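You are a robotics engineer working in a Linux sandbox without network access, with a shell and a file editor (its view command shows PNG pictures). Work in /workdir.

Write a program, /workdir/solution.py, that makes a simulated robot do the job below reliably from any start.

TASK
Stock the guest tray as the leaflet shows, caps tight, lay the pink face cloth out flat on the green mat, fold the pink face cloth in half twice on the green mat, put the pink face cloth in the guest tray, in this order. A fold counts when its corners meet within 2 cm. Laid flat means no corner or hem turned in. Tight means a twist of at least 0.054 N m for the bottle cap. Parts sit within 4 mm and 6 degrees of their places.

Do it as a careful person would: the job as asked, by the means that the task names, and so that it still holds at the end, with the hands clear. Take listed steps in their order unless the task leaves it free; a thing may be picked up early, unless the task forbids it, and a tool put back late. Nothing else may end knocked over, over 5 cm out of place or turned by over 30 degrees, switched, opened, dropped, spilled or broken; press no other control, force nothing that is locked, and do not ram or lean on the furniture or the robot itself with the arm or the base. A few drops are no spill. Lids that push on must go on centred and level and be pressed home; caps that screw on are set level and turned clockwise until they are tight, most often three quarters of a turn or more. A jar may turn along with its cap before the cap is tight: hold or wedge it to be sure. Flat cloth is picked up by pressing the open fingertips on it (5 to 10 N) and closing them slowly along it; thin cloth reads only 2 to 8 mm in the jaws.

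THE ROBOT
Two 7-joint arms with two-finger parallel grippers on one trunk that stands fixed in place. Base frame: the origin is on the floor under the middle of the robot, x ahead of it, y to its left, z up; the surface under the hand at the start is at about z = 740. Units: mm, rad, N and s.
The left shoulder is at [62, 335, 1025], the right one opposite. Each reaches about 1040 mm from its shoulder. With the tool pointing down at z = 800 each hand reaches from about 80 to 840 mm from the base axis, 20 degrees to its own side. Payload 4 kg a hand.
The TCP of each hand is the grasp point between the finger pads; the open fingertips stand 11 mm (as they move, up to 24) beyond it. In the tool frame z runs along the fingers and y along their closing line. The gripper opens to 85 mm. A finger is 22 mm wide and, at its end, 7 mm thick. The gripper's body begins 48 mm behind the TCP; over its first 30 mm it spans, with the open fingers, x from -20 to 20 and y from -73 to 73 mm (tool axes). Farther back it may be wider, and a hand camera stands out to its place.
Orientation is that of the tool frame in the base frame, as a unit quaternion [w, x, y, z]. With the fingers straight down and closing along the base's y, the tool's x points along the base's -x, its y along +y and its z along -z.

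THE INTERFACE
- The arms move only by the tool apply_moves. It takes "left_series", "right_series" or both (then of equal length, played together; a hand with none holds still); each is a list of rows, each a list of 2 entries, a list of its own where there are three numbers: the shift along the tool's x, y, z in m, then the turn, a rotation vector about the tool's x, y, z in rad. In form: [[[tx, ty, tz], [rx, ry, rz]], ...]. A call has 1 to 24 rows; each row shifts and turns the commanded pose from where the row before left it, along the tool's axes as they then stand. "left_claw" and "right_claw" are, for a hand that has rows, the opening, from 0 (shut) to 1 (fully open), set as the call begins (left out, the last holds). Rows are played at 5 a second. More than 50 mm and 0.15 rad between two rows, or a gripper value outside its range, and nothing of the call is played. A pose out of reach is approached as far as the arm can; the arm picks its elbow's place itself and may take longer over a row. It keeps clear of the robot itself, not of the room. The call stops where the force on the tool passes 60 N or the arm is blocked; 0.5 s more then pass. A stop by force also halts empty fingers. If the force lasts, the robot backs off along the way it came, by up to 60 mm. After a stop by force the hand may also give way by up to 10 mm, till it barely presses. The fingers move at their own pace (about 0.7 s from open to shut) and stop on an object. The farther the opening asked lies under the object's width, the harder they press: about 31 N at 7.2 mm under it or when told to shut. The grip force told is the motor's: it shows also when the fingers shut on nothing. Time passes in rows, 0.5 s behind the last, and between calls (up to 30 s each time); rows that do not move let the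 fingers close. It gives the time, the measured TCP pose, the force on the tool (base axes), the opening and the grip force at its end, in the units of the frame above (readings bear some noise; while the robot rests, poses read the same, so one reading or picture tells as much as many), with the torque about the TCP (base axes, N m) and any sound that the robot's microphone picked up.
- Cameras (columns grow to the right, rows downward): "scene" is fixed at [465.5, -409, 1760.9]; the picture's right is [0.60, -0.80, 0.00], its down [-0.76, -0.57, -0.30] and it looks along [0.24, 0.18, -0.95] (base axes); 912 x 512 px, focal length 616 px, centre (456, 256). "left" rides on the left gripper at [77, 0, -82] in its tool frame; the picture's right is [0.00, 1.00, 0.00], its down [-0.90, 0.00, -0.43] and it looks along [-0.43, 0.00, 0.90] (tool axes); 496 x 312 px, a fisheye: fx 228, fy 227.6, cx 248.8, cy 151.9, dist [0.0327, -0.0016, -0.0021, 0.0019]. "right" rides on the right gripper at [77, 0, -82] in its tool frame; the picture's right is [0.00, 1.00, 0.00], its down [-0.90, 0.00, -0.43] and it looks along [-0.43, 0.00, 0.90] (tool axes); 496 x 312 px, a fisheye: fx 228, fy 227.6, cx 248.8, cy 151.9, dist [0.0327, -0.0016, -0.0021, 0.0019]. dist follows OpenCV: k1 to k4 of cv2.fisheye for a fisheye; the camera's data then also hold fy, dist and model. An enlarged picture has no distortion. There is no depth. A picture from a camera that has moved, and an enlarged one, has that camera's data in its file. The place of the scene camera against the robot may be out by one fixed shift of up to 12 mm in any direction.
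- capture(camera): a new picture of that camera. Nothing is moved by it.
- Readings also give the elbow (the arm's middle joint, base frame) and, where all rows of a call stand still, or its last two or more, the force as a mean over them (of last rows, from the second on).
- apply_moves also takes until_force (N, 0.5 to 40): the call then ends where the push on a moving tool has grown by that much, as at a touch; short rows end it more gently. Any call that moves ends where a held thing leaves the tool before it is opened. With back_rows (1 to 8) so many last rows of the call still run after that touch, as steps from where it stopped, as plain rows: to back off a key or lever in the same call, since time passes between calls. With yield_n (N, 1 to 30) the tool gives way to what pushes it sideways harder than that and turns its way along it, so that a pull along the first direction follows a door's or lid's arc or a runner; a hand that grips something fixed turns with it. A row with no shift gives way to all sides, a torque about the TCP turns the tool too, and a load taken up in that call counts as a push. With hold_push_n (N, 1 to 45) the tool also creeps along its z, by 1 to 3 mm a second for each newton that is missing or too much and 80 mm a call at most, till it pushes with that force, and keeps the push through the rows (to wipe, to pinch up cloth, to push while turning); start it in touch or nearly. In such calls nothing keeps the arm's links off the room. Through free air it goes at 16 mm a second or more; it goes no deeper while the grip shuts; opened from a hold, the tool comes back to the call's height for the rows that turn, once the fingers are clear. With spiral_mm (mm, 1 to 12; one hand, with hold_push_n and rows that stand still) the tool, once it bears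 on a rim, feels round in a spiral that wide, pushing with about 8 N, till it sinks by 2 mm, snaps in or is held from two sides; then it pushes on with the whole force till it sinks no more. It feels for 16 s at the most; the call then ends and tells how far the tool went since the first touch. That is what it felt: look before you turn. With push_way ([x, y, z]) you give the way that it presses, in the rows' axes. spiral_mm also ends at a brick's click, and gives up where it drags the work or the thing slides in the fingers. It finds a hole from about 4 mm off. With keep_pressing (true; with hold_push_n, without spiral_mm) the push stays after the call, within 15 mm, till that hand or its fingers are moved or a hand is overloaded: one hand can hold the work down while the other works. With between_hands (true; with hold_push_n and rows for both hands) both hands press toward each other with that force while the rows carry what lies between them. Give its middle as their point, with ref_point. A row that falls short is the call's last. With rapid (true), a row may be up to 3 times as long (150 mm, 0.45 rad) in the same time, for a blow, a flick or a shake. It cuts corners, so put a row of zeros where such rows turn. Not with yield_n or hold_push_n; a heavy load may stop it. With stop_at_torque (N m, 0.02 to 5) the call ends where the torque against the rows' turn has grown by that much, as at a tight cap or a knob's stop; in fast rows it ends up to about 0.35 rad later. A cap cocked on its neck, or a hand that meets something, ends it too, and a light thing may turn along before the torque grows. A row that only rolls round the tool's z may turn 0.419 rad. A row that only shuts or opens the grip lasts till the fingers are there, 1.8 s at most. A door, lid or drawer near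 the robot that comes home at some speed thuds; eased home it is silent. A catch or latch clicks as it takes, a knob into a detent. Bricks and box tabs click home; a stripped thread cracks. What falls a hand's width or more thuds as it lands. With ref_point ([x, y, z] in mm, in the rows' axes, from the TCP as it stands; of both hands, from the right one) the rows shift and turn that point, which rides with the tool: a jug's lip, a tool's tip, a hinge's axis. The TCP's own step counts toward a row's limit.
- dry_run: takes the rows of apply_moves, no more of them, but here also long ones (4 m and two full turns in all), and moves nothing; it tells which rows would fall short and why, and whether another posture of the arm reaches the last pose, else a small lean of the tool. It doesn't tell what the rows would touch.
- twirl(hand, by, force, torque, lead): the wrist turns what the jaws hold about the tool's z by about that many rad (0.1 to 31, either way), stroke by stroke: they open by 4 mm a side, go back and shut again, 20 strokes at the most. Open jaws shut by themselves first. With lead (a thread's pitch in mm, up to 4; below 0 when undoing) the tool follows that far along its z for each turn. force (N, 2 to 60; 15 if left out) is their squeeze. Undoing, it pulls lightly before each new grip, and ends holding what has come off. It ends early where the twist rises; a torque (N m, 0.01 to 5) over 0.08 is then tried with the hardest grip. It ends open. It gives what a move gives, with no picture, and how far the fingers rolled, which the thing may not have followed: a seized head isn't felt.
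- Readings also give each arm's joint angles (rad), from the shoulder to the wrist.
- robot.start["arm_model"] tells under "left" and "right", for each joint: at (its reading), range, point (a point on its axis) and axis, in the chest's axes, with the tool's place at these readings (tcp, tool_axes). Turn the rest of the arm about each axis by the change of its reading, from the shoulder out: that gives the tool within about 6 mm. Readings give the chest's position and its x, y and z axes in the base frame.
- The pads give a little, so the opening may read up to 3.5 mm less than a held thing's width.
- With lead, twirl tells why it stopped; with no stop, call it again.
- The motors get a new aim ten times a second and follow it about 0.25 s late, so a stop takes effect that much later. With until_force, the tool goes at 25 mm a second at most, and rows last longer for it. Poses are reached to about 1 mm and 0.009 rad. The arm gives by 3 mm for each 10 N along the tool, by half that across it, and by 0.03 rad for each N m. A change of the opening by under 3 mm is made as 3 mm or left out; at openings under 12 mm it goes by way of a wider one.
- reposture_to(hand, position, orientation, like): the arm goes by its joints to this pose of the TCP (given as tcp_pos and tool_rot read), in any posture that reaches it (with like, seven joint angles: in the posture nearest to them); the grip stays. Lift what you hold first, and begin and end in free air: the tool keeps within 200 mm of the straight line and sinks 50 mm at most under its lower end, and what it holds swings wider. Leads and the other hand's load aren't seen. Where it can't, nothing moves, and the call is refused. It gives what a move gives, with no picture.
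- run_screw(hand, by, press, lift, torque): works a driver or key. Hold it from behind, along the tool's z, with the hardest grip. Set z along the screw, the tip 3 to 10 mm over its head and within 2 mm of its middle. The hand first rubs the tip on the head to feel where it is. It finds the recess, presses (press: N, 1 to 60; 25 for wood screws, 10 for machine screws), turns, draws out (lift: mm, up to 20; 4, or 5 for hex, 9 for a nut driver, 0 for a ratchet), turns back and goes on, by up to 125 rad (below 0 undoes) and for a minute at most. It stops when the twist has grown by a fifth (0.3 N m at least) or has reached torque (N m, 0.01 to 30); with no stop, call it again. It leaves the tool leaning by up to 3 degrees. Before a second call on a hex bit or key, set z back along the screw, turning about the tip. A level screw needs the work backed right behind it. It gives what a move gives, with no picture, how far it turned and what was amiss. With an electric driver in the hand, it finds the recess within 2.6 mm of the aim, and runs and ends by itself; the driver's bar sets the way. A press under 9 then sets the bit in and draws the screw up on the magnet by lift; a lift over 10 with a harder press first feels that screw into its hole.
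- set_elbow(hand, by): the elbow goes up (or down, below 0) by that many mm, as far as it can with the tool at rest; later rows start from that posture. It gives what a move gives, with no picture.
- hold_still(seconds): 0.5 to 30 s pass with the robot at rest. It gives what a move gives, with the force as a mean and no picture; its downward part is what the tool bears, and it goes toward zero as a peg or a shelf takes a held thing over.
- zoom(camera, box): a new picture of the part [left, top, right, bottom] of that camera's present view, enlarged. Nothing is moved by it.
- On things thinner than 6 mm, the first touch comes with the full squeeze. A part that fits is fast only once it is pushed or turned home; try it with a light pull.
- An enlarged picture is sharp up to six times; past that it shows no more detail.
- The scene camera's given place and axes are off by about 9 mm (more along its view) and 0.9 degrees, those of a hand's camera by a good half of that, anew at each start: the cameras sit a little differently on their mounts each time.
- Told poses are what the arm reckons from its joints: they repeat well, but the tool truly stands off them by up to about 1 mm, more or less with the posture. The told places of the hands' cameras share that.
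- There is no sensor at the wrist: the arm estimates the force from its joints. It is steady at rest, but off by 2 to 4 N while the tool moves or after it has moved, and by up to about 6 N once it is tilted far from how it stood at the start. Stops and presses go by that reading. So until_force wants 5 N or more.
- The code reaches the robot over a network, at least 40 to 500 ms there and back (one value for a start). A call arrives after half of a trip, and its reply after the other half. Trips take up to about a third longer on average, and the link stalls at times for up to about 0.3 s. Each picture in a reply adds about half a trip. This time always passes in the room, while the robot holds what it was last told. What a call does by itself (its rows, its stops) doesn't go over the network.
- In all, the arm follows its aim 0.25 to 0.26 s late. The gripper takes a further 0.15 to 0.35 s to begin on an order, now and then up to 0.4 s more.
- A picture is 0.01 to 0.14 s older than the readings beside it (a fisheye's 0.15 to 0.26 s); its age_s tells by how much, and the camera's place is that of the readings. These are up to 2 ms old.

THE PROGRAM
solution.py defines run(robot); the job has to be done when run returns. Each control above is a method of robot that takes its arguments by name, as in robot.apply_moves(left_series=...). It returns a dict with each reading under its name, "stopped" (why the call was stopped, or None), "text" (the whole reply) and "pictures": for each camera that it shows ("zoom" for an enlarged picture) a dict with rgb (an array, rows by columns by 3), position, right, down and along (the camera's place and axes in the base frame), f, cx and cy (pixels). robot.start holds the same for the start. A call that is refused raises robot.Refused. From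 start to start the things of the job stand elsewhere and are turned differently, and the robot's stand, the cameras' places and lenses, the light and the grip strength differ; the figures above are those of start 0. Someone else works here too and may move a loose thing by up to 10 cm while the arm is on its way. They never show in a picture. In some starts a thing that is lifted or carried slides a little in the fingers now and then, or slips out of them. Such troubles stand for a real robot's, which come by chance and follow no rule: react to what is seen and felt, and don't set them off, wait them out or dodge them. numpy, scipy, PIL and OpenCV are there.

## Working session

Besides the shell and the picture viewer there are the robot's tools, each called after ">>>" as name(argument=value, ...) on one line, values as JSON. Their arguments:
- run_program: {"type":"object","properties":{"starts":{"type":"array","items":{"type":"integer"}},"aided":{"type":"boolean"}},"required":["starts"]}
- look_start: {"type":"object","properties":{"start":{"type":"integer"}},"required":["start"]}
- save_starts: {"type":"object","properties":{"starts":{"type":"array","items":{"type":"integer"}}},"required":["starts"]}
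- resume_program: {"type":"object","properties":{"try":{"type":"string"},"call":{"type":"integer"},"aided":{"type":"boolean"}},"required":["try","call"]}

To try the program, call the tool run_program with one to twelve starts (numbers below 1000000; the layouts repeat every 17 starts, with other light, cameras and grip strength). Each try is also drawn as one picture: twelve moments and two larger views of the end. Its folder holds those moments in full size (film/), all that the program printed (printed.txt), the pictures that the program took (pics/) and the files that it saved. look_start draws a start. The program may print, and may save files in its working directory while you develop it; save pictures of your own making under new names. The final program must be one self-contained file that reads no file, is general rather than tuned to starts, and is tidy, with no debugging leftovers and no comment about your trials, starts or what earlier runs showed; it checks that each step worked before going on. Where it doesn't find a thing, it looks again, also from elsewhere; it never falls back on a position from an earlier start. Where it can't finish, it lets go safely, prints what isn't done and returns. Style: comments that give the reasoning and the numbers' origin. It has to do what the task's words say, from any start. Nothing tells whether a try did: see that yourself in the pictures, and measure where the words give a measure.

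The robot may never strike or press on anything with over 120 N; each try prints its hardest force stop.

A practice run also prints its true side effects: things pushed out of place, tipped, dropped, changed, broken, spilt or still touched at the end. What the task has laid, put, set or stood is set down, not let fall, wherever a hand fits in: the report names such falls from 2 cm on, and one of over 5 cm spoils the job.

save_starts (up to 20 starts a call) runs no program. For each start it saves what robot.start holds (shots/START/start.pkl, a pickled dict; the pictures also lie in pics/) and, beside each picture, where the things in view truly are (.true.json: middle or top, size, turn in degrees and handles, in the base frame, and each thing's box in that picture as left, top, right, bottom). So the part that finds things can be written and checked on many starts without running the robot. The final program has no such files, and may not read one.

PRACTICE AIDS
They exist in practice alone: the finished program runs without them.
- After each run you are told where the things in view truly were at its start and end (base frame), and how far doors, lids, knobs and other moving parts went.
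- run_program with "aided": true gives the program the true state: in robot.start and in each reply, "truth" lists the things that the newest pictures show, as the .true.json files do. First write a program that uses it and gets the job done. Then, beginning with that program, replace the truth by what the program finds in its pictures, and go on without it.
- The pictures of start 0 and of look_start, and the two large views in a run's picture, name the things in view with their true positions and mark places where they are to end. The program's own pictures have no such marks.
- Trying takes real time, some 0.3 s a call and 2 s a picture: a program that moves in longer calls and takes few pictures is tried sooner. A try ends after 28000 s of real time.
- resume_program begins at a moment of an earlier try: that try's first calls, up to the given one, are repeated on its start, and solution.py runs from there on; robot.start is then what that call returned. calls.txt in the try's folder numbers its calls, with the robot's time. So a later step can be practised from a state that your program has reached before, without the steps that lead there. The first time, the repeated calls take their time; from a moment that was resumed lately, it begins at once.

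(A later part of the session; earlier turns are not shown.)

>>> run_program(starts=[3402,3404,3405,3407,3408,3409,3410,3411,3412,3413,3414,3416], aided=true)

```text
start 3402: the program ran to its end; ended at 1326 s after 653 calls; force stops 0; side effects: none; picture: runs/074_start3402/film.png
truly, at the start (base frame, mm): guest tray middle [545.0, -383.0, 750.0], turned 69.0 degrees; little shampoo bottle middle [531.0, -289.0, 780.0], turned 69.0 degrees; little lotion bottle middle [496.0, -382.0, 780.0], turned 69.0 degrees; round soap middle [611.0, -325.0, 757.0], turned 69.0 degrees; bottle cap middle [555.0, -357.0, 753.0], turned 69.0 degrees; bottle cap middle [584.0, -420.0, 753.0], turned 69.0 degrees; pink face cloth middle [850.0, -446.0, 763.0], its own corners [[855.0, -372.0, 745.0], [803.0, -455.0, 743.0], [881.0, -582.0, 743.0], [922.0, -366.0, 744.0]], 32% lying open; green mat top [690.0, -165.0, 740.0], turned -90.0 degrees; guest tray inside top [557.0, -352.0, 745.0], turned 69.0 degrees; yellow t-shirt middle [674.0, 105.0, 763.0], its own corners (two of the hem, then the upper outer ends) [[585.0, 85.0, 742.0], [655.0, 26.0, 755.0], [729.0, 17.0, 751.0], [639.0, 206.0, 741.0]], the middle of its top edge [781.0, 72.0, 754.0], 24% lying open
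truly, at the end (base frame, mm): guest tray middle [548.0, -379.0, 750.0], turned 70.0 degrees; little shampoo bottle middle [460.0, -444.0, 780.0], turned 72.0 degrees; little lotion bottle middle [509.0, -462.0, 780.0], turned 70.0 degrees; round soap middle [563.0, -483.0, 757.0], turned 69.0 degrees; bottle cap middle [460.0, -444.0, 814.0], turned -107.0 degrees; bottle cap middle [509.0, -462.0, 814.0], turned -111.0 degrees; pink face cloth middle [562.0, -346.0, 758.0], its own corners [[532.0, -266.0, 765.0], [517.0, -262.0, 757.0], [530.0, -258.0, 753.0], [525.0, -271.0, 748.0]], 25% lying open; green mat top [690.0, -165.0, 740.0], turned -90.0 degrees; guest tray inside top [559.0, -348.0, 745.0], turned 70.0 degrees; folded blue t-shirt middle [661.0, 344.0, 770.0], turned -89.0 degrees; folded blue t-shirt middle [657.0, 337.0, 750.0], turned -91.0 degrees
Done.

start 3404: the program ran to its end; ended at 888 s after 505 calls; force stops 1, the hardest at 60 N; side effects: none; picture: runs/074_start3404/film.png
truly, at the start (base frame, mm): guest tray middle [453.0, -431.0, 750.0], turned -165.0 degrees; little shampoo bottle middle [384.0, -496.0, 780.0], turned -165.0 degrees; little lotion bottle middle [480.0, -471.0, 780.0], turned -165.0 degrees; round soap middle [367.0, -411.0, 757.0], turned -165.0 degrees; bottle cap middle [426.0, -438.0, 753.0], turned -165.0 degrees; bottle cap middle [460.0, -377.0, 753.0], turned -165.0 degrees; pink face cloth middle [808.0, -403.0, 760.0], its own corners [[818.0, -329.0, 743.0], [752.0, -403.0, 743.0], [808.0, -546.0, 743.0], [891.0, -326.0, 744.0]], 35% lying open; green mat top [640.0, -115.0, 740.0], turned -90.0 degrees; guest tray inside top [421.0, -439.0, 745.0], turned -165.0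 degrees; yellow t-shirt middle [624.0, 154.0, 763.0], its own corners (two of the hem, then the upper outer ends) [[535.0, 135.0, 742.0], [605.0, 76.0, 755.0], [679.0, 67.0, 751.0], [589.0, 256.0, 741.0]], the middle of its top edge [731.0, 122.0, 754.0], 24% lying open
truly, at the end (base frame, mm): guest tray middle [455.0, -431.0, 750.0], turned -165.0 degrees; little shampoo bottle middle [560.0, -465.0, 780.0], turned -165.0 degrees; little lotion bottle middle [547.0, -415.0, 780.0], turned -164.0 degrees; round soap middle [532.0, -357.0, 757.0], turned -165.0 degrees; bottle cap middle [560.0, -465.0, 814.0], turned 15.0 degrees; bottle cap middle [547.0, -415.0, 814.0], turned 16.0 degrees; pink face cloth middle [422.0, -443.0, 759.0], its own corners [[460.0, -355.0, 752.0], [464.0, -355.0, 758.0], [471.0, -366.0, 772.0], [453.0, -366.0, 748.0]], 26% lying open; green mat top [640.0, -115.0, 740.0], turned -90.0 degrees; guest tray inside top [423.0, -439.0, 745.0], turned -165.0 degrees; folded blue t-shirt middle [611.0, 394.0, 770.0], turned -89.0 degrees; folded blue t-shirt middle [607.0, 387.0, 750.0], turned -91.0 degrees; yellow t-shirt middle [624.0, 154.0, 763.0], its own corners (two of the hem, then the upper outer ends) [[535.0, 135.0, 742.0], [605.0, 76.0, 755.0], [679.0, 67.0, 751.0], [589.0, 256.0, 741.0]], the middle of its top edge [731.0, 122.0, 754.0], 24% lying open
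Done.

start 3405: the program ran to its end; ended at 905 s after 547 calls; force stops 0; side effects: none; picture: runs/074_start3405/film.png
truly, at the start (base frame, mm): guest tray middle [552.0, -374.0, 750.0], turned -89.0 degrees; little shampoo bottle middle [600.0, -455.0, 780.0], turned -89.0 degrees; little lotion bottle middle [597.0, -356.0, 780.0], turned -89.0 degrees; round soap middle [512.0, -452.0, 757.0], turned -89.0 degrees; bottle cap middle [552.0, -402.0, 753.0], turned -89.0 degrees; bottle cap middle [501.0, -355.0, 753.0], turned -89.0 degrees; pink face cloth middle [756.0, -453.0, 760.0], its own corners [[775.0, -377.0, 747.0], [700.0, -442.0, 743.0], [732.0, -596.0, 743.0], [850.0, -390.0, 744.0]], 35% lying open; green mat top [640.0, -165.0, 740.0], turned -90.0 degrees; guest tray inside top [552.0, -407.0, 745.0], turned -89.0 degrees; yellow t-shirt middle [624.0, 104.0, 763.0], its own corners (two of the hem, then the upper outer ends) [[535.0, 85.0, 742.0], [605.0, 26.0, 755.0], [679.0, 17.0, 751.0], [589.0, 206.0, 741.0]], the middle of its top edge [731.0, 72.0, 754.0], 24% lying open
truly, at the end (base frame, mm): guest tray middle [554.0, -370.0, 750.0], turned -90.0 degrees; little shampoo bottle middle [613.0, -278.0, 780.0], turned -88.0 degrees; little lotion bottle middle [561.0, -278.0, 780.0], turned -88.0 degrees; round soap middle [502.0, -279.0, 757.0], turned -90.0 degrees; bottle cap middle [561.0, -278.0, 814.0], turned 93.0 degrees; bottle cap middle [613.0, -278.0, 814.0], turned 92.0 degrees; pink face cloth middle [556.0, -413.0, 758.0], its own corners [[625.0, -481.0, 755.0], [619.0, -477.0, 760.0], [606.0, -483.0, 770.0], [621.0, -475.0, 749.0]], 26% lying open; green mat top [640.0, -165.0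, 740.0], turned -90.0 degrees; guest tray inside top [554.0, -404.0, 745.0], turned -90.0 degrees; folded blue t-shirt middle [611.0, 344.0, 770.0], turned -89.0 degrees; folded blue t-shirt middle [607.0, 337.0, 750.0], turned -91.0 degrees; yellow t-shirt middle [624.0, 104.0, 763.0], its own corners (two of the hem, then the upper outer ends) [[535.0, 85.0, 742.0], [605.0, 26.0, 755.0], [679.0, 17.0, 751.0], [589.0, 206.0, 741.0]], the middle of its top edge [731.0, 72.0, 754.0], 24% lying open
Done.

start 3407: the program ran to its end; ended at 1711 s after 882 calls; force stops 0; side effects: none; picture: runs/074_start3407/film.png
truly, at the start (base frame, mm): guest tray middle [532.0, -358.0, 750.0], turned 97.0 degrees; little shampoo bottle middle [477.0, -281.0, 780.0], turned 97.0 degrees; little lotion bottle middle [488.0, -379.0, 780.0], turned 97.0 degrees; round soap middle [564.0, -276.0, 757.0], turned 97.0 degrees; bottle cap middle [529.0, -330.0, 753.0], turned 97.0 degrees; bottle cap middle [584.0, -372.0, 753.0], turned 97.0 degrees; pink face cloth middle [756.0, -453.0, 760.0], its own corners [[775.0, -377.0, 747.0], [700.0, -442.0, 743.0], [732.0, -596.0, 743.0], [850.0, -390.0, 744.0]], 35% lying open; green mat top [640.0, -165.0, 740.0], turned -90.0 degrees; guest tray inside top [528.0, -325.0, 745.0], turned 97.0 degrees; yellow t-shirt middle [624.0, 104.0, 763.0], its own corners (two of the hem, then the upper outer ends) [[535.0, 85.0, 742.0], [605.0, 26.0, 755.0], [679.0, 17.0, 751.0], [589.0, 206.0, 741.0]], the middle of its top edge [731.0, 72.0, 754.0], 24% lying open
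truly, at the end (base frame, mm): guest tray middle [535.0, -475.0, 750.0], turned 98.0 degrees; little shampoo bottle middle [489.0, -574.0, 780.0], turned 98.0 degrees; little lotion bottle middle [540.0, -567.0, 780.0], turned 98.0 degrees; round soap middle [598.0, -559.0, 757.0], turned 98.0 degrees; bottle cap middle [540.0, -567.0, 814.0], turned -76.0 degrees; bottle cap middle [489.0, -574.0, 814.0], turned -83.0 degrees; pink face cloth middle [625.0, -166.0, 747.0], its own corners [[495.0, -249.0, 743.0], [768.0, -229.0, 743.0], [764.0, -207.0, 750.0], [494.0, -230.0, 749.0]], 54% lying open; green mat top [640.0, -165.0, 740.0], turned -90.0 degrees; guest tray inside top [531.0, -442.0, 745.0], turned 98.0 degrees; guest tray leaflet middle [876.0, -77.0, 873.0], turned -94.0 degrees; yellow t-shirt middle [624.0, 104.0, 763.0], its own corners (two of the hem, then the upper outer ends) [[535.0, 85.0, 742.0], [605.0, 26.0, 755.0], [683.0, 14.0, 755.0], [589.0, 206.0, 741.0]], the middle of its top edge [731.0, 72.0, 754.0], 24% lying open
Starting again on the cloth: the cloth does not come to lie flat.
Stopped: time limit of development. Not done: laying the cloth flat, folding the cloth, putting the cloth in the tray.

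start 3408: the program ran to its end; ended at 804 s after 509 calls; force stops 0; side effects: none; picture: runs/074_start3408/film.png
truly, at the start (base frame, mm): guest tray middle [483.0, -411.0, 750.0], turned -170.0 degrees; little shampoo bottle middle [409.0, -470.0, 780.0], turned -170.0 degrees; little lotion bottle middle [507.0, -453.0, 780.0], turned -170.0 degrees; round soap middle [399.0, -383.0, 757.0], turned -170.0 degrees; bottle cap middle [456.0, -415.0, 753.0], turned -170.0 degrees; bottle cap middle [495.0, -358.0, 753.0], turned -170.0 degrees; pink face cloth middle [725.0, -435.0, 761.0], its own corners [[733.0, -355.0, 743.0], [670.0, -432.0, 743.0], [713.0, -575.0, 743.0], [801.0, -370.0, 744.0]], 34% lying open; green mat top [640.0, -115.0, 740.0], turned -90.0 degrees; guest tray inside top [450.0, -416.0, 745.0], turned -170.0 degrees; yellow t-shirt middle [624.0, 155.0, 763.0], its own corners (two of the hem, then the upper outer ends) [[535.0, 135.0, 742.0], [605.0, 76.0, 755.0], [679.0, 67.0, 751.0], [589.0, 256.0, 741.0]], the middle of its top edge [731.0, 122.0, 754.0], 24% lying open
truly, at the end (base frame, mm): guest tray middle [486.0, -411.0, 750.0], turned -170.0 degrees; little shampoo bottle middle [588.0, -454.0, 780.0], turned -170.0 degrees; little lotion bottle middle [579.0, -403.0, 780.0], turned -169.0 degrees; round soap middle [568.0, -344.0, 757.0], turned -170.0 degrees; bottle cap middle [588.0, -454.0, 814.0], turned 11.0 degrees; bottle cap middle [579.0, -403.0, 814.0], turned 11.0 degrees; pink face cloth middle [456.0, -417.0, 758.0], its own corners [[504.0, -333.0, 750.0], [501.0, -332.0, 756.0], [504.0, -344.0, 772.0], [510.0, -353.0, 748.0]], 25% lying open; green mat top [640.0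, -115.0, 740.0], turned -90.0 degrees; guest tray inside top [453.0, -416.0, 745.0], turned -170.0 degrees; folded blue t-shirt middle [611.0, 394.0, 770.0], turned -89.0 degrees; folded blue t-shirt middle [607.0, 387.0, 750.0], turned -91.0 degrees; yellow t-shirt middle [624.0, 155.0, 763.0], its own corners (two of the hem, then the upper outer ends) [[535.0, 135.0, 742.0], [605.0, 76.0, 755.0], [679.0, 67.0, 751.0], [589.0, 256.0, 741.0]], the middle of its top edge [731.0, 122.0, 754.0], 24% lying open
Done.

start 3409: the program ran to its end; ended at 990 s after 564 calls; force stops 0; side effects: none; picture: runs/074_start3409/film.png
truly, at the start (base frame, mm): guest tray middle [541.0, -324.0, 750.0], turned -171.0 degrees; little shampoo bottle middle [466.0, -383.0, 780.0], turned -171.0 degrees; little lotion bottle middle [564.0, -367.0, 780.0], turned -171.0 degrees; round soap middle [457.0, -296.0, 757.0], turned -171.0 degrees; bottle cap middle [513.0, -329.0, 753.0], turned -171.0 degrees; bottle cap middle [553.0, -272.0, 753.0], turned -171.0 degrees; pink face cloth middle [789.0, -379.0, 762.0], its own corners [[808.0, -309.0, 743.0], [733.0, -378.0, 743.0], [788.0, -521.0, 743.0], [858.0, -311.0, 749.0]], 33% lying open; green mat top [640.0, -115.0, 740.0], turned -90.0 degrees; guest tray inside top [508.0, -329.0, 745.0], turned -171.0 degrees; yellow t-shirt middle [624.0, 154.0, 763.0], its own corners (two of the hem, then the upper outer ends) [[535.0, 135.0, 742.0], [605.0, 76.0, 755.0], [679.0, 67.0, 751.0], [589.0, 256.0, 741.0]], the middle of its top edge [731.0, 122.0, 754.0], 24% lying open
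truly, at the end (base frame, mm): guest tray middle [544.0, -322.0, 750.0], turned -171.0 degrees; little shampoo bottle middle [644.0, -367.0, 780.0], turned -170.0 degrees; little lotion bottle middle [636.0, -315.0, 780.0], turned -170.0 degrees; round soap middle [627.0, -257.0, 757.0], turned -171.0 degrees; bottle cap middle [644.0, -367.0, 814.0], turned 9.0 degrees; bottle cap middle [636.0, -315.0, 814.0], turned 10.0 degrees; pink face cloth middle [516.0, -327.0, 758.0], its own corners [[568.0, -249.0, 760.0], [571.0, -254.0, 754.0], [573.0, -254.0, 748.0], [570.0, -258.0, 773.0]], 25% lying open; green mat top [640.0, -115.0, 740.0], turned -90.0 degrees; guest tray inside top [510.0, -327.0, 745.0], turned -171.0 degrees; folded blue t-shirt middle [611.0, 394.0, 770.0], turned -89.0 degrees; folded blue t-shirt middle [607.0, 387.0, 750.0], turned -91.0 degrees; yellow t-shirt middle [624.0, 154.0, 763.0], its own corners (two of the hem, then the upper outer ends) [[535.0, 135.0, 742.0], [605.0, 76.0, 755.0], [679.0, 67.0, 751.0], [589.0, 256.0, 741.0]], the middle of its top edge [731.0, 122.0, 754.0], 24% lying open
Done.

start 3410: the program ran to its end; ended at 965 s after 582 calls; force stops 0; side effects: none; picture: runs/074_start3410/film.png
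truly, at the start (base frame, mm): guest tray middle [485.0, -407.0, 750.0], turned 104.0 degrees; little shampoo bottle middle [420.0, -338.0, 780.0], turned 104.0 degrees; little lotion bottle middle [444.0, -434.0, 780.0], turned 104.0 degrees; round soap middle [505.0, -321.0, 757.0], turned 104.0 degrees; bottle cap middle [478.0, -380.0, 753.0], turned 104.0 degrees; bottle cap middle [538.0, -414.0, 753.0], turned 104.0 degrees; pink face cloth middle [806.0, -405.0, 762.0], its own corners [[806.0, -327.0, 746.0], [753.0, -410.0, 743.0], [825.0, -544.0, 743.0], [881.0, -325.0, 744.0]], 33% lying open; green mat top [640.0, -115.0, 740.0], turned -90.0 degrees; guest tray inside top [476.0, -374.0, 745.0], turned 104.0 degrees; yellow t-shirt middle [624.0, 155.0, 763.0], its own corners (two of the hem, then the upper outer ends) [[535.0, 135.0, 742.0], [605.0, 76.0, 755.0], [679.0, 67.0, 751.0], [589.0, 256.0, 741.0]], the middle of its top edge [731.0, 122.0, 754.0], 24% lying open
truly, at the end (base frame, mm): guest tray middle [490.0, -428.0, 750.0], turned 98.0 degrees; little shampoo bottle middle [444.0, -528.0, 780.0], turned 99.0 degrees; little lotion bottle middle [495.0, -520.0, 780.0], turned 98.0 degrees; round soap middle [555.0, -512.0, 757.0], turned 98.0 degrees; bottle cap middle [495.0, -520.0, 814.0], turned -82.0 degrees; bottle cap middle [444.0, -528.0, 814.0], turned -81.0 degrees; pink face cloth middle [743.0, -110.0, 757.0], its own corners [[779.0, -42.0, 755.0], [771.0, -67.0, 761.0], [773.0, -9.0, 744.0], [767.0, -7.0, 750.0]], 26% lying open; green mat top [640.0, -115.0, 740.0], turned -90.0 degrees; guest tray inside top [485.0, -395.0, 745.0], turned 98.0 degrees; folded blue t-shirt middle [611.0, 394.0, 770.0], turned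 -89.0 degrees; folded blue t-shirt middle [607.0, 387.0, 750.0], turned -91.0 degrees; yellow t-shirt middle [624.0, 155.0, 763.0], its own corners (two of the hem, then the upper outer ends) [[535.0, 135.0, 742.0], [605.0, 76.0, 755.0], [679.0, 67.0, 751.0], [589.0, 256.0, 741.0]], the middle of its top edge [731.0, 122.0, 754.0], 24% lying open; guest tray leaflet middle [923.0, -54.0, 873.0], turned -97.0 degrees
Starting again on the cloth: the right hand did not get through (out of reach).
Stopped: the right hand did not get through (out of reach). Not done: laying the cloth flat, folding the cloth, putting the cloth in the tray.

start 3411: the program ran to its end; ended at 1350 s after 721 calls; force stops 0; side effects: none; picture: runs/074_start3411/film.png
truly, at the start (base frame, mm): guest tray middle [555.0, -536.0, 750.0], turned 124.0 degrees; little shampoo bottle middle [470.0, -494.0, 780.0], turned 124.0 degrees; little lotion bottle middle [526.0, -575.0, 780.0], turned 124.0 degrees; round soap middle [545.0, -449.0, 757.0], turned 124.0 degrees; bottle cap middle [539.0, -513.0, 753.0], turned 124.0 degrees; bottle cap middle [607.0, -524.0, 753.0], turned 124.0 degrees; pink face cloth middle [838.0, -513.0, 762.0], its own corners [[884.0, -456.0, 745.0], [790.0, -488.0, 743.0], [785.0, -643.0, 743.0], [941.0, -484.0, 744.0]], 33% lying open; green mat top [690.0, -215.0, 740.0], turned -90.0 degrees; guest tray inside top [536.0, -509.0, 745.0], turned 124.0 degrees; yellow t-shirt middle [674.0, 54.0, 763.0], its own corners (two of the hem, then the upper outer ends) [[585.0, 35.0, 742.0], [655.0, -24.0, 755.0], [729.0, -33.0, 751.0], [639.0, 156.0, 741.0]], the middle of its top edge [781.0, 22.0, 754.0], 24% lying open
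truly, at the end (base frame, mm): guest tray middle [555.0, -532.0, 750.0], turned 124.0 degrees; little shampoo bottle middle [556.0, -642.0, 780.0], turned 124.0 degrees; little lotion bottle middle [600.0, -612.0, 780.0], turned 125.0 degrees; round soap middle [648.0, -580.0, 757.0], turned 123.0 degrees; bottle cap middle [556.0, -642.0, 814.0], turned -61.0 degrees; bottle cap middle [600.0, -612.0, 814.0], turned -55.0 degrees; pink face cloth middle [532.0, -503.0, 759.0], its own corners [[614.0, -514.0, 748.0], [615.0, -516.0, 770.0], [627.0, -514.0, 763.0], [627.0, -517.0, 756.0]], 25% lying open; green mat top [690.0, -215.0, 740.0], turned -90.0 degrees; guest tray inside top [536.0, -504.0, 745.0], turned 124.0 degrees; folded blue t-shirt middle [661.0, 294.0, 770.0], turned -89.0 degrees; folded blue t-shirt middle [657.0, 287.0, 750.0], turned -91.0 degrees
Done.

start 3412: the program ran to its end; ended at 152 s after 92 calls; force stops 0; side effects: none; picture: runs/074_start3412/film.png
truly, at the start (base frame, mm): guest tray middle [495.0, -412.0, 750.0], turned 33.0 degrees; little shampoo bottle middle [540.0, -328.0, 780.0], turned 33.0 degrees; little lotion bottle middle [456.0, -382.0, 780.0], turned 33.0 degrees; round soap middle [583.0, -404.0, 757.0], turned 33.0 degrees; bottle cap middle [518.0, -396.0, 753.0], turned 33.0 degrees; bottle cap middle [505.0, -464.0, 753.0], turned 33.0 degrees; pink face cloth middle [752.0, -358.0, 761.0], its own corners [[778.0, -287.0, 745.0], [699.0, -349.0, 743.0], [731.0, -499.0, 743.0], [849.0, -303.0, 744.0]], 34% lying open; green mat top [640.0, -115.0, 740.0], turned -90.0 degrees; guest tray inside top [523.0, -393.0, 745.0], turned 33.0 degrees; yellow t-shirt middle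 [624.0, 154.0, 763.0], its own corners (two of the hem, then the upper outer ends) [[535.0, 135.0, 742.0], [605.0, 76.0, 755.0], [679.0, 67.0, 751.0], [589.0, 256.0, 741.0]], the middle of its top edge [731.0, 122.0, 754.0], 24% lying open
truly, at the end (base frame, mm): guest tray middle [495.0, -412.0, 750.0], turned 33.0 degrees; little shampoo bottle middle [386.0, -411.0, 780.0], turned 32.0 degrees; little lotion bottle middle [413.0, -454.0, 780.0], turned 34.0 degrees; round soap middle [583.0, -404.0, 757.0], turned 33.0 degrees; bottle cap middle [518.0, -396.0, 753.0], turned 33.0 degrees; bottle cap middle [505.0, -464.0, 753.0], turned 33.0 degrees; pink face cloth middle [752.0, -358.0, 761.0], its own corners [[778.0, -287.0, 745.0], [699.0, -349.0, 743.0], [731.0, -499.0, 743.0], [849.0, -303.0, 744.0]], 34% lying open; green mat top [640.0, -115.0, 740.0], turned -90.0 degrees; guest tray inside top [523.0, -393.0, 745.0], turned 33.0 degrees; folded blue t-shirt middle [611.0, 394.0, 770.0], turned -89.0 degrees; folded blue t-shirt middle [607.0, 387.0, 750.0], turned -91.0 degrees; yellow t-shirt middle [624.0, 154.0, 763.0], its own corners (two of the hem, then the upper outer ends) [[535.0, 135.0, 742.0], [605.0, 76.0, 755.0], [679.0, 67.0, 751.0], [589.0, 256.0, 741.0]], the middle of its top edge [731.0, 122.0, 754.0], 24% lying open
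Stopped: the cap of the lotion is not on tight. Not done: stocking the tray, laying the cloth flat, folding the cloth, putting the cloth in the tray.

start 3413: the program ran to its end; ended at 902 s after 544 calls; force stops 0; side effects: none; picture: runs/074_start3413/film.png
truly, at the start (base frame, mm): guest tray middle [487.0, -390.0, 750.0], turned 56.0 degrees; little shampoo bottle middle [495.0, -295.0, 780.0], turned 56.0 degrees; little lotion bottle middle [440.0, -377.0, 780.0], turned 56.0 degrees; round soap middle [565.0, -348.0, 757.0], turned 56.0 degrees; bottle cap middle [503.0, -366.0, 753.0], turned 56.0 degrees; bottle cap middle [517.0, -434.0, 753.0], turned 56.0 degrees; pink face cloth middle [771.0, -438.0, 761.0], its own corners [[801.0, -369.0, 745.0], [718.0, -425.0, 743.0], [734.0, -575.0, 743.0], [873.0, -388.0, 744.0]], 34% lying open; green mat top [640.0, -115.0, 740.0], turned -90.0 degrees; guest tray inside top [506.0, -362.0, 745.0], turned 56.0 degrees; yellow t-shirt middle [624.0, 155.0, 763.0], its own corners (two of the hem, then the upper outer ends) [[535.0, 135.0, 742.0], [605.0, 76.0, 755.0], [679.0, 67.0, 751.0], [589.0, 256.0, 741.0]], the middle of its top edge [731.0, 122.0, 754.0], 24% lying open
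truly, at the end (base frame, mm): guest tray middle [491.0, -387.0, 750.0], turned 57.0 degrees; little shampoo bottle middle [391.0, -432.0, 780.0], turned 59.0 degrees; little lotion bottle middle [435.0, -460.0, 780.0], turned 58.0 degrees; round soap middle [484.0, -493.0, 757.0], turned 57.0 degrees; bottle cap middle [435.0, -460.0, 814.0], turned -122.0 degrees; bottle cap middle [391.0, -432.0, 814.0], turned -120.0 degrees; pink face cloth middle [512.0, -361.0, 759.0], its own corners [[485.0, -272.0, 754.0], [479.0, -274.0, 758.0], [492.0, -276.0, 771.0], [487.0, -278.0, 748.0]], 24% lying open; green mat top [640.0, -115.0, 740.0], turned -90.0 degrees; guest tray inside top [509.0, -359.0, 745.0], turned 57.0 degrees; folded blue t-shirt middle [611.0, 394.0, 770.0], turned -89.0 degrees; folded blue t-shirt middle [607.0, 387.0, 750.0], turned -91.0 degrees; yellow t-shirt middle [624.0, 155.0, 763.0], its own corners (two of the hem, then the upper outer ends) [[535.0, 135.0, 742.0], [605.0, 76.0, 755.0], [679.0, 67.0, 751.0], [589.0, 256.0, 741.0]], the middle of its top edge [731.0, 122.0, 754.0], 24% lying open
Done.

start 3414: the program ran to its end; ended at 1024 s after 599 calls; force stops 0; side effects: none; picture: runs/074_start3414/film.png
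truly, at the start (base frame, mm): guest tray middle [450.0, -359.0, 750.0], turned 151.0 degrees; little shampoo bottle middle [355.0, -359.0, 780.0], turned 151.0 degrees; little lotion bottle middle [441.0, -407.0, 780.0], turned 151.0 degrees; round soap middle [402.0, -285.0, 757.0], turned 151.0 degrees; bottle cap middle [425.0, -345.0, 753.0], turned 151.0 degrees; bottle cap middle [492.0, -325.0, 753.0], turned 151.0 degrees; pink face cloth middle [819.0, -380.0, 762.0], its own corners [[859.0, -324.0, 743.0], [769.0, -362.0, 743.0], [776.0, -517.0, 743.0], [925.0, -341.0, 744.0]], 33% lying open; green mat top [640.0, -115.0, 740.0], turned -90.0 degrees; guest tray inside top [420.0, -343.0, 745.0], turned 151.0 degrees; yellow t-shirt middle [624.0, 155.0, 763.0], its own corners (two of the hem, then the upper outer ends) [[535.0, 135.0, 742.0], [605.0, 76.0, 755.0], [679.0, 67.0, 751.0], [589.0, 256.0, 741.0]], the middle of its top edge [731.0, 122.0, 754.0], 24% lying open
truly, at the end (base frame, mm): guest tray middle [452.0, -354.0, 750.0], turned 152.0 degrees; little shampoo bottle middle [505.0, -450.0, 780.0], turned 152.0 degrees; little lotion bottle middle [530.0, -404.0, 780.0], turned 152.0 degrees; round soap middle [557.0, -351.0, 757.0], turned 152.0 degrees; bottle cap middle [505.0, -450.0, 814.0], turned -29.0 degrees; bottle cap middle [530.0, -404.0, 814.0], turned -38.0 degrees; pink face cloth middle [423.0, -337.0, 758.0], its own corners [[513.0, -302.0, 751.0], [510.0, -297.0, 755.0], [506.0, -311.0, 772.0], [505.0, -320.0, 748.0]], 25% lying open; green mat top [640.0, -115.0, 740.0], turned -90.0 degrees; guest tray inside top [423.0, -338.0, 745.0], turned 152.0 degrees; folded blue t-shirt middle [611.0, 394.0, 770.0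], turned -89.0 degrees; folded blue t-shirt middle [607.0, 387.0, 750.0], turned -91.0 degrees; yellow t-shirt middle [624.0, 155.0, 763.0], its own corners (two of the hem, then the upper outer ends) [[535.0, 135.0, 742.0], [605.0, 76.0, 755.0], [679.0, 67.0, 751.0], [589.0, 256.0, 741.0]], the middle of its top edge [731.0, 122.0, 754.0], 24% lying open
Done.

start 3416: the program ran to its end; ended at 1393 s after 796 calls; force stops 0; side effects: none; picture: runs/074_start3416/film.png
truly, at the start (base frame, mm): guest tray middle [482.0, -415.0, 750.0], turned -126.0 degrees; little shampoo bottle middle [470.0, -509.0, 780.0], turned -126.0 degrees; little lotion bottle middle [528.0, -430.0, 780.0], turned -126.0 degrees; round soap middle [403.0, -454.0, 757.0], turned -126.0 degrees; bottle cap middle [465.0, -438.0, 753.0], turned -126.0 degrees; bottle cap middle [454.0, -369.0, 753.0], turned -126.0 degrees; pink face cloth middle [748.0, -421.0, 762.0], its own corners [[758.0, -341.0, 744.0], [696.0, -420.0, 743.0], [755.0, -561.0, 743.0], [831.0, -352.0, 744.0]], 33% lying open; green mat top [640.0, -115.0, 740.0], turned -90.0 degrees; guest tray inside top [462.0, -442.0, 745.0], turned -126.0 degrees; yellow t-shirt middle [624.0, 154.0, 763.0], its own corners (two of the hem, then the upper outer ends) [[535.0, 135.0, 742.0], [605.0, 76.0, 755.0], [679.0, 67.0, 751.0], [589.0, 256.0, 741.0]], the middle of its top edge [731.0, 122.0, 754.0], 24% lying open
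truly, at the end (base frame, mm): guest tray middle [484.0, -411.0, 750.0], turned -126.0 degrees; little shampoo bottle middle [587.0, -371.0, 780.0], turned -125.0 degrees; little lotion bottle middle [545.0, -340.0, 780.0], turned -124.0 degrees; round soap middle [497.0, -305.0, 757.0], turned -126.0 degrees; bottle cap middle [545.0, -340.0, 814.0], turned 56.0 degrees; bottle cap middle [587.0, -371.0, 814.0], turned 55.0 degrees; pink face cloth middle [466.0, -441.0, 758.0], its own corners [[462.0, -345.0, 760.0], [453.0, -345.0, 753.0], [450.0, -358.0, 748.0], [468.0, -355.0, 773.0]], 26% lying open; green mat top [640.0, -115.0, 740.0], turned -90.0 degrees; guest tray inside top [464.0, -438.0, 745.0], turned -126.0 degrees; folded blue t-shirt middle [611.0, 394.0, 770.0], turned -89.0 degrees; folded blue t-shirt middle [607.0, 387.0, 750.0], turned -91.0 degrees; yellow t-shirt middle [624.0, 154.0, 763.0], its own corners (two of the hem, then the upper outer ends) [[535.0, 135.0, 742.0], [605.0, 76.0, 755.0], [679.0, 67.0, 751.0], [589.0, 256.0, 741.0]], the middle of its top edge [731.0, 122.0, 754.0], 24% lying open
Done.
```

```bash
cd /workdir; for r in runs/074_*; do echo "== $r"; grep -E "^X|^stow|held|stowed|neat\? 3" $r/log.txt | cut -c1-130; done
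```

```text
== runs/074_start3402
X F1 L [1.0, 7.0] R [12.0, 8.0]
X 2 [[8, 3], [7, 4], [-1, -3]] z [3, 8, 14, 22] spread 11
stow [(89, 180), (2, -90), (4, 90)] -90.00
 held 12.10
X 3 [[0, 14], [11, 6], [-5, 7]] z [8, 13, 17, 25] spread 16
 stowed? -11.57 [1.3, -0.7]
 neat? 3 [-5.6, -1.7, 8.8, -4.4] 9.53
== runs/074_start3404
X F1 L [0.0, 10.0] R [3.0, 8.0]
X 2 [[9, 1], [4, 4], [-2, 0]] z [3, 9, 15, 26] spread 11
stow [(29, 90), (96, -180)] 90.00
 held 12.80
X 3 [[9, 10], [8, 13], [-5, 17]] z [8, 12, 18, 32] spread 18
 stowed? -6.33 [1.5, 2.0]
 neat? 3 [13.7, -1.1, -3.8, 1.5] 8.07
== runs/074_start3405
X F1 L [-2.0, 4.0] R [2.0, 4.0]
X 2 [[2, 0], [1, 0], [-9, 0]] z [4, 10, 16, 22] spread 11
stow [(3, -90), (3, 90)] -90.00
 held 10.10
X 3 [[4, 6], [-2, 2], [-15, 8]] z [9, 15, 20, 30] spread 19
 stowed? -7.09 [8.4, 2.5]
 neat? 3 [-2.9, 4.7, 7.4, -4.7] 6.79
== runs/074_start3407
X -1 [[14, -2], [-263, -5], [-275, -23]] z [5, 11, 10, 3] spread 290
X F1 L [-5.0, 10.0] R [6.0, 9.0]
X 2 [[10, -3], [10, -6], [0, -10]] z [4, 9, 14, 22] spread 12
stow [(84, -180), (3, 90), (3, -90)] 90.00
 held 10.30
X 3 [[15, 5], [17, -1], [3, 2]] z [8, 12, 17, 29] spread 17
 stowed? -10.42 [-2.0, -4.2]
 neat? 3 [5.5, -23.7, -5.2, 11.6] 14.01
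X -1 [[-3, 16], [3, 17], [-2, 3]] z [8, 12, 17, 29] spread 17
== runs/074_start3408
X F1 L [-3.0, 12.0] R [10.0, 10.0]
X 2 [[12, -2], [10, -2], [2, -9]] z [3, 8, 14, 27] spread 12
stow [(15, 90), (89, -180)] 90.00
 held 12.50
X 3 [[21, -3], [22, -5], [10, -4]] z [8, 10, 16, 32] spread 23
 stowed? -8.99 [-2.2, -0.4]
 neat? 3 [6.2, -9.4, -5.6, 5.4] 6.62
== runs/074_start3409
X F1 L [-2.0, 9.0] R [2.0, 10.0]
X 2 [[8, -1], [8, -5], [0, -8]] z [3, 9, 15, 26] spread 11
stow [(0, 90), (89, -180)] 90.00
 held 12.00
X 3 [[0, -2], [6, -4], [-3, -4]] z [8, 14, 20, 33] spread 9
 stowed? -12.04 [-4.3, 0.6]
 neat? 3 [4.8, -6.4, -4.3, 0.7] 4.87
== runs/074_start3410
X F1 L [-3.0, 13.0] R [5.0, 11.0]
X -1 [[13, -4], [-16, -11], [-30, -8]] z [3, 17, 18, 24] spread 43
== runs/074_start3411
  ! 879.00 ['stopped in row 9 (right hand): the held thing left the tool; the commanded pose is now the measured one']
X F1 L [11.0, -2.0] R [10.0, 5.0]
X 2 [[-3, 12], [0, 14], [-14, 7]] z [3, 10, 18, 24] spread 16
stow [(2, 90), (90, -180), (144, -90)] 90.00
 held 12.10
X 3 [[9, 10], [11, 7], [0, 2]] z [8, 16, 23, 30] spread 13
 stowed? -8.30 [1.9, 1.4]
 neat? 3 [7.0, -8.7, -3.1, 0.7] 7.64
== runs/074_start3412
== runs/074_start3413
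X F1 L [-2.0, 6.0] R [6.0, 8.0]
X 2 [[6, -1], [6, -2], [-1, -8]] z [3, 9, 15, 25] spread 10
stow [(87, -180), (2, -90), (4, 90)] -90.00
 held 11.50
X 3 [[5, 4], [9, -1], [-3, 4]] z [8, 14, 18, 31] spread 13
 stowed? -6.46 [-1.9, -2.6]
 neat? 3 [-4.8, -3.3, 10.0, -9.7] 10.47
== runs/074_start3414
X F1 L [-3.0, 6.0] R [5.0, 10.0]
X 2 [[4, 0], [6, 0], [1, -7]] z [4, 9, 15, 26] spread 9
stow [(1, 90), (91, -180)] 90.00
 held 11.20
X 3 [[20, -1], [23, -7], [8, -3]] z [8, 11, 15, 32] spread 24
 stowed? -6.74 [0.3, -2.1]
 neat? 3 [8.5, -13.4, -2.2, 13.6] 9.37
== runs/074_start3416
X F1 L [17.0, 5.0] R [19.0, 10.0]
X 2 [[5, 17], [-4, 22], [-10, 4]] z [3, 7, 15, 28] spread 22
stow [(2, 90), (46, -90)] 90.00
 held 10.40
X 3 [[5, 19], [-13, 28], [-25, 20]] z [8, 11, 17, 33] spread 32
 stowed? -9.34 [-4.7, -0.2]
 neat? 3 [14.9, -10.4, -2.6, 9.5] 12.33
X -1 [[18, 8], [14, 27], [0, 32]] z [8, 11, 17, 33] spread 32
X F1 L [13.0, 4.0] R [8.0, 6.0]
X 2 [[3, 15], [-1, 15], [-12, 7]] z [3, 7, 15, 28] spread 17
stow [(2, 90), (41, -90)] 90.00
 held 13.20
X 3 [[5, 12], [-2, 18], [-13, 13]] z [8, 13, 20, 33] spread 18
 stowed? -6.11 [0.1, 2.1]
 neat? 3 [7.8, -2.6, -6.8, -4.4] 9.19
```

```bash
cd /workdir; cut -c1-200 runs/074_start3412/log.txt | tail -32; echo; tail -42 runs/074_start3410/log.txt | grep -v "  true" | cut -c1-260; tail -24 runs/074_start3410/trace.txt | cut -c1-260
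```

```text
fix [-19.0, 22.0, 132.0, -6.0, -2.0, -1.0] 12 0.12
tray [495.5, -411.6] 32.87 1.00 [([495.0, -412.0, 750.0], 33.0)]
  ! 51.10 ['right hand out of reach, approached as far as the arm can: row 1']
tray [494.2, -411.4] 33.04 1.00 [([495.0, -412.0, 750.0], 33.0)]
{'shampoo': [[83.0, 45.0]], 'lotion': [[-15.0, 46.0]], 'soap': [[78.0, -41.0]]}
 sight lotion [0.4, 0.4]
  ! 80.30 ["stopped in row 11 (right hand): the force on the tool changed by as much as was asked; the commanded pose now lies on the row's line, as far along as the tool got"]
 lowered [0.4, 0.3, 0.4, -0.0, -0.1, 0.1]
 sight lotion [0.8, 1.8]
tray [494.3, -411.3] 33.13 0.95 [([495.0, -412.0, 750.0], 33.0)]
{'shampoo': [[83.0, 45.0]], 'soap': [[78.0, -41.0]]}
 sight shampoo [0.4, 0.4]
  ! 115.30 ["stopped in row 11 (right hand): the force on the tool changed by as much as was asked; the commanded pose now lies on the row's line, as far along as the tool got"]
 lowered [0.6, 0.1, 0.1, -0.3, 0.1, -0.2]
 sight shampoo [1.3, 1.6]
tray [493.9, -411.5] 33.15 0.92 [([495.0, -412.0, 750.0], 33.0)]
{'soap': [[78.0, -41.0]]}
tray [495.1, -411.8] 32.98 0.93 [([495.0, -412.0, 750.0], 33.0)]
{'soap': [[78.0, -41.0]]}
tray [495.1, -410.3] 33.19 0.90 [([495.0, -412.0, 750.0], 33.0)]
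{'soap': [[77.0, -41.0]]}
tray [494.7, -413.7] 33.58 0.84 [([495.0, -412.0, 750.0], 33.0)]
{'soap': [[78.0, -41.0]]}

  ! 861.60 ['right hand out of reach, approached as far as the arm can: row 10 (row 10: joint 7 at its end (1 is at the shoulder); short by 17.0 mm and 0.052 rad)']
  ! 862.50 ['right hand out of reach, approached as far as the arm can: row 1']
  ! 863.40 ['right hand out of reach, approached as far as the arm can: row 1 (row 1: joint 7 at its end (1 is at the shoulder); short by 6.0 mm and 0.017 rad)']
  ! 864.40 ['right hand out of reach, approached as far as the arm can: row 1']
  ! 865.20 ['right hand out of reach, approached as far as the arm can: row 1 (row 1: joint 7 at its end (1 is at the shoulder); short by 7.0 mm and 0.017 rad)']
  ! 866.10 ['right hand out of reach, approached as far as the arm can: row 1']
 tips [606.0, -68.7, 823.7, 0.5, -0.3, -13.8] 6.80
  ! 872.10 ['right hand out of reach, approached as far as the arm can: row 2 (row 2: joint 7 at its end (1 is at the shoulder); short by 7.0 mm and 0.0 rad)']
  ! 873.20 ['right hand out of reach, approached as far as the arm can: row 2 (row 2: joint 7 at its end (1 is at the shoulder); short by 12.0 mm and 0.0 rad)']
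C 877.00 [674.0, 22.0, 743.0] [[-4.0, 13.0, 14.0], [-11.0, -16.0, 15.0], [-8.0, -30.0, 21.0]] spread 43.19
 beyond -12.08
 neat? 2 [-1.7, 21.1, -1.6, 15.5] 5.92
 beyond -12.08
X -1 [[13, -4], [-16, -11], [-30, -8]] z [3, 17, 18, 24] spread 43
tray [489.8, -428.5] 98.58 0.92 [([490.0, -428.0, 750.0], 98.0)]
{}
MARK flat 880.80
C 886.10 [674.0, 22.0, 743.0] [[-4.0, 13.0, 14.0], [-11.0, -16.0, 15.0], [-8.0, -30.0, 21.0]] spread 43.19
 beyond -10.72
holds True 0.29 [(np.float64(0.21), 57, 180, (0, 0)), (np.float64(0.31), 16, 0, (0, 0)), (np.float64(0.1), 59, 180, (0, 0)), (np.float64(0.17), 15, 0, (0, 0)), (np.float64(0.05), 16, 0, (0, 1))]
 pinch [('l', 7.9, [753.0, -85.0, 2.0, -27.0]), ('r', 10.8, [754.0, -6.0, 17.0, -2.0])]
  ! 907.60 ["stopped in row 5 (right hand): the force on the tool changed by as much as was asked; the commanded pose now lies on the row's line, as far along as the tool got"]
 taut 115.65 4.90 6.80
  ! 932.10 ['right hand out of reach, approached as far as the arm can: row 4 (row 4: joint 7 at its end (1 is at the shoulder); short by 16.0 mm and 0.0 rad)']
  ! 933.00 ['right hand out of reach, approached as far as the arm can: row 1']
  ! 933.80 ['right hand out of reach, approached as far as the arm can: row 1 (row 1: joint 7 at its end (1 is at the shoulder); short by 27.0 mm and 0.017 rad)']
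  ! 934.80 ['right hand out of reach, approached as far as the arm can: row 1']
  ! 935.60 ['right hand out of reach, approached as far as the arm can: row 1 (row 1: joint 7 at its end (1 is at the shoulder); short by 26.0 mm and 0.017 rad)']
  ! 936.60 ['right hand out of reach, approached as far as the arm can: row 1']
  ! 937.40 ['right hand out of reach, approached as far as the arm can: row 1 (row 1: joint 7 at its end (1 is at the shoulder); short by 25.0 mm and 0.035 rad)']
  ! 938.30 ['right hand out of reach, approached as far as the arm can: row 1']
tray [490.0, -428.2] 98.57 0.89 [([490.0, -428.0, 750.0], 98.0)]
{}
MARK flat 946.60
  ! 954.20 ['right hand out of reach, approached as far as the arm can: row 5 (row 5: joint 6, 7 at its end (1 is at the shoulder); short by 29.0 mm and 0.017 rad)']
  ! 955.60 ['right hand out of reach, approached as far as the arm can: row 1']
  ! 956.60 ['right hand out of reach, approached as far as the arm can: row 1 (row 1: joint 7 at its end (1 is at the shoulder); short by 38.0 mm and 0.017 rad)']
  ! 957.50 ['right hand out of reach, approached as far as the arm can: row 1']
  ! 958.30 ['right hand out of reach, approached as far as the arm can: row 1 (row 1: joint 7 at its end (1 is at the shoulder); short by 37.0 mm and 0.017 rad)']
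  ! 959.20 ['right hand out of reach, approached as far as the arm can: row 1']
  ! 960.00 ['right hand out of reach, approached as far as the arm can: row 1 (row 1: joint 7 at its end (1 is at the shoulder); short by 35.0 mm and 0.017 rad)']
  ! 961.10 ['right hand out of reach, approached as far as the arm can: row 1']
[1680/936.6] set_e r [665.9, -102.1, 1098.5, 1.6, 14.4, -0.0] F [0.8, -0.8, 2.8] Tz -0.04 w 85.1 0.1 E [327, -86, 1240] {'by': 150} ['right hand out of reach, approached as far as the arm can: row 1']
[1681/937.4] apply r [668.0, -101.2, 1097.6, 1.6, 14.4, -0.0] F [0.3, -0.8, 2.4] Tz -0.12 w 85.1 0.1 E [329, -87, 1240]  ['right hand out of reach, approached as far as the arm can: row 1 (row 1: joint 7 at its end (1 is at the shoulder); short by 25.0 mm and 
[1682/938.3] set_e r [667.9, -100.7, 1097.6, 1.6, 14.4, -0.0] F [0.4, -0.9, 2.5] Tz -0.13 w 85.1 0.0 E [329, -87, 1240] {'by': 150} ['right hand out of reach, approached as far as the arm can: row 1']
[1683/940.0] apply l [329.2, 289.8, 970.2, -8.5, -0.2, 0.0] F [0.7, 1.4, -0.5] Tz -0.16 w 84.8 0.1 E [53, 336, 1446]  
[1684/940.8] apply l [329.2, 289.8, 970.2, -8.5, -0.2, 0.0] F [0.8, 1.2, -0.5] Tz -0.18 w 84.8 0.1 E [53, 336, 1446]  
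[1685/942.0] apply r [667.9, -100.7, 1097.6, 1.6, 14.4, -0.0] F [0.4, -1.0, 2.5] Tz -0.12 w 85.1 0.1 E [329, -87, 1240]  
[1685/942.8] apply r [667.9, -100.7, 1097.6, 1.6, 14.4, -0.0] F [0.4, -0.9, 2.6] Tz -0.12 w 85.1 0.0 E [329, -87, 1240]  
[1688/945.8] apply r [490.0, -430.2, 920.7, -12.6, -0.0, -0.3] F [-0.1, -0.8, 1.9] Tz -0.02 w 85.1 0.1 E [365, -140, 1244]  
[1688/946.6] apply r [490.2, -429.9, 920.8, -12.6, -0.2, -0.4] F [0.0, -0.9, 1.9] Tz -0.02 w 85.1 0.0 E [365, -139, 1244]  
[1691/948.1] apply l [330.6, 290.0, 970.4, -8.4, 0.2, 0.1] F [0.5, 1.0, -0.5] Tz -0.09 w 84.8 0.0 E [52, 336, 1445]  
[1693/951.1] apply r [555.6, -45.6, 1100.0, 0.2, 13.9, 0.3] F [-0.4, -0.1, 1.0] Tz -0.19 w 85.1 0.0 E [207, -15, 1262]  
[1694/952.0] apply r [555.6, -46.0, 1100.0, 0.2, 14.0, 0.4] F [-0.7, -0.1, 1.1] Tz -0.22 w 85.1 0.0 E [207, -15, 1263]  
[1696/954.2] apply r [655.0, -88.7, 1099.3, 0.9, 14.8, 0.3] F [-0.5, 0.3, 2.4] Tz -0.05 w 85.1 0.0 E [330, -72, 1219]  ['right hand out of reach, approached as far as the arm can: row 5 (row 5: joint 6, 7 at its end (1 is at the shoulder); short by 29.0 mm and
[1698/955.6] set_e r [654.8, -88.3, 1099.3, 1.0, 14.8, 0.4] F [-0.4, -0.1, 2.3] Tz -0.19 w 85.1 0.0 E [310, -73, 1245] {'by': 150} ['right hand out of reach, approached as far as the arm can: row 1']
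[1699/956.6] apply r [657.4, -89.8, 1098.9, 1.4, 14.8, 0.4] F [-1.0, 0.4, 3.0] Tz -0.12 w 85.1 0.1 E [318, -74, 1238]  ['right hand out of reach, approached as far as the arm can: row 1 (row 1: joint 7 at its end (1 is at the shoulder); short by 38.0 mm and 0.
[1699/957.5] set_e r [657.3, -89.7, 1099.0, 1.5, 14.8, 0.5] F [-1.0, 0.4, 3.0] Tz -0.13 w 85.1 0.0 E [318, -74, 1238] {'by': 150} ['right hand out of reach, approached as far as the arm can: row 1']
[1700/958.3] apply r [659.7, -90.2, 1098.0, 1.5, 14.8, 0.5] F [-0.8, 0.6, 2.9] Tz -0.02 w 85.1 0.0 E [320, -76, 1237]  ['right hand out of reach, approached as far as the arm can: row 1 (row 1: joint 7 at its end (1 is at the shoulder); short by 37.0 mm and 0.
[1700/959.2] set_e r [659.6, -90.1, 1098.1, 1.5, 14.8, 0.5] F [-0.8, 0.6, 2.9] Tz -0.02 w 85.1 0.0 E [319, -75, 1237] {'by': 150} ['right hand out of reach, approached as far as the arm can: row 1']
[1701/960.0] apply r [661.0, -90.8, 1097.9, 1.5, 14.9, 0.5] F [-0.6, 1.0, 2.7] Tz -0.13 w 85.1 0.1 E [323, -76, 1233]  ['right hand out of reach, approached as far as the arm can: row 1 (row 1: joint 7 at its end (1 is at the shoulder); short by 35.0 mm and 0.
[1702/961.1] set_e r [660.4, -90.9, 1098.2, 1.5, 14.8, 0.5] F [-0.3, 0.6, 2.3] Tz -0.04 w 85.1 0.0 E [320, -76, 1238] {'by': 150} ['right hand out of reach, approached as far as the arm can: row 1']
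[1703/962.3] apply l [330.7, 290.0, 970.4, -8.4, 0.1, 0.1] F [0.9, 1.4, -0.6] Tz -0.06 w 84.8 0.1 E [53, 336, 1445]  
[1703/963.1] apply l [330.7, 290.0, 970.4, -8.4, 0.1, 0.1] F [0.8, 1.1, -0.7] Tz -0.06 w 84.8 0.0 E [53, 336, 1445]  
[1704/964.3] apply r [660.5, -91.0, 1098.2, 1.5, 14.8, 0.5] F [-0.4, 0.7, 2.3] Tz -0.05 w 85.1 0.1 E [320, -76, 1238]  
[1705/965.2] apply r [660.5, -91.0, 1098.2, 1.5, 14.8, 0.5] F [-0.4, 0.7, 2.3] Tz -0.04 w 85.1 0.1 E [320, -76, 1238]  
```

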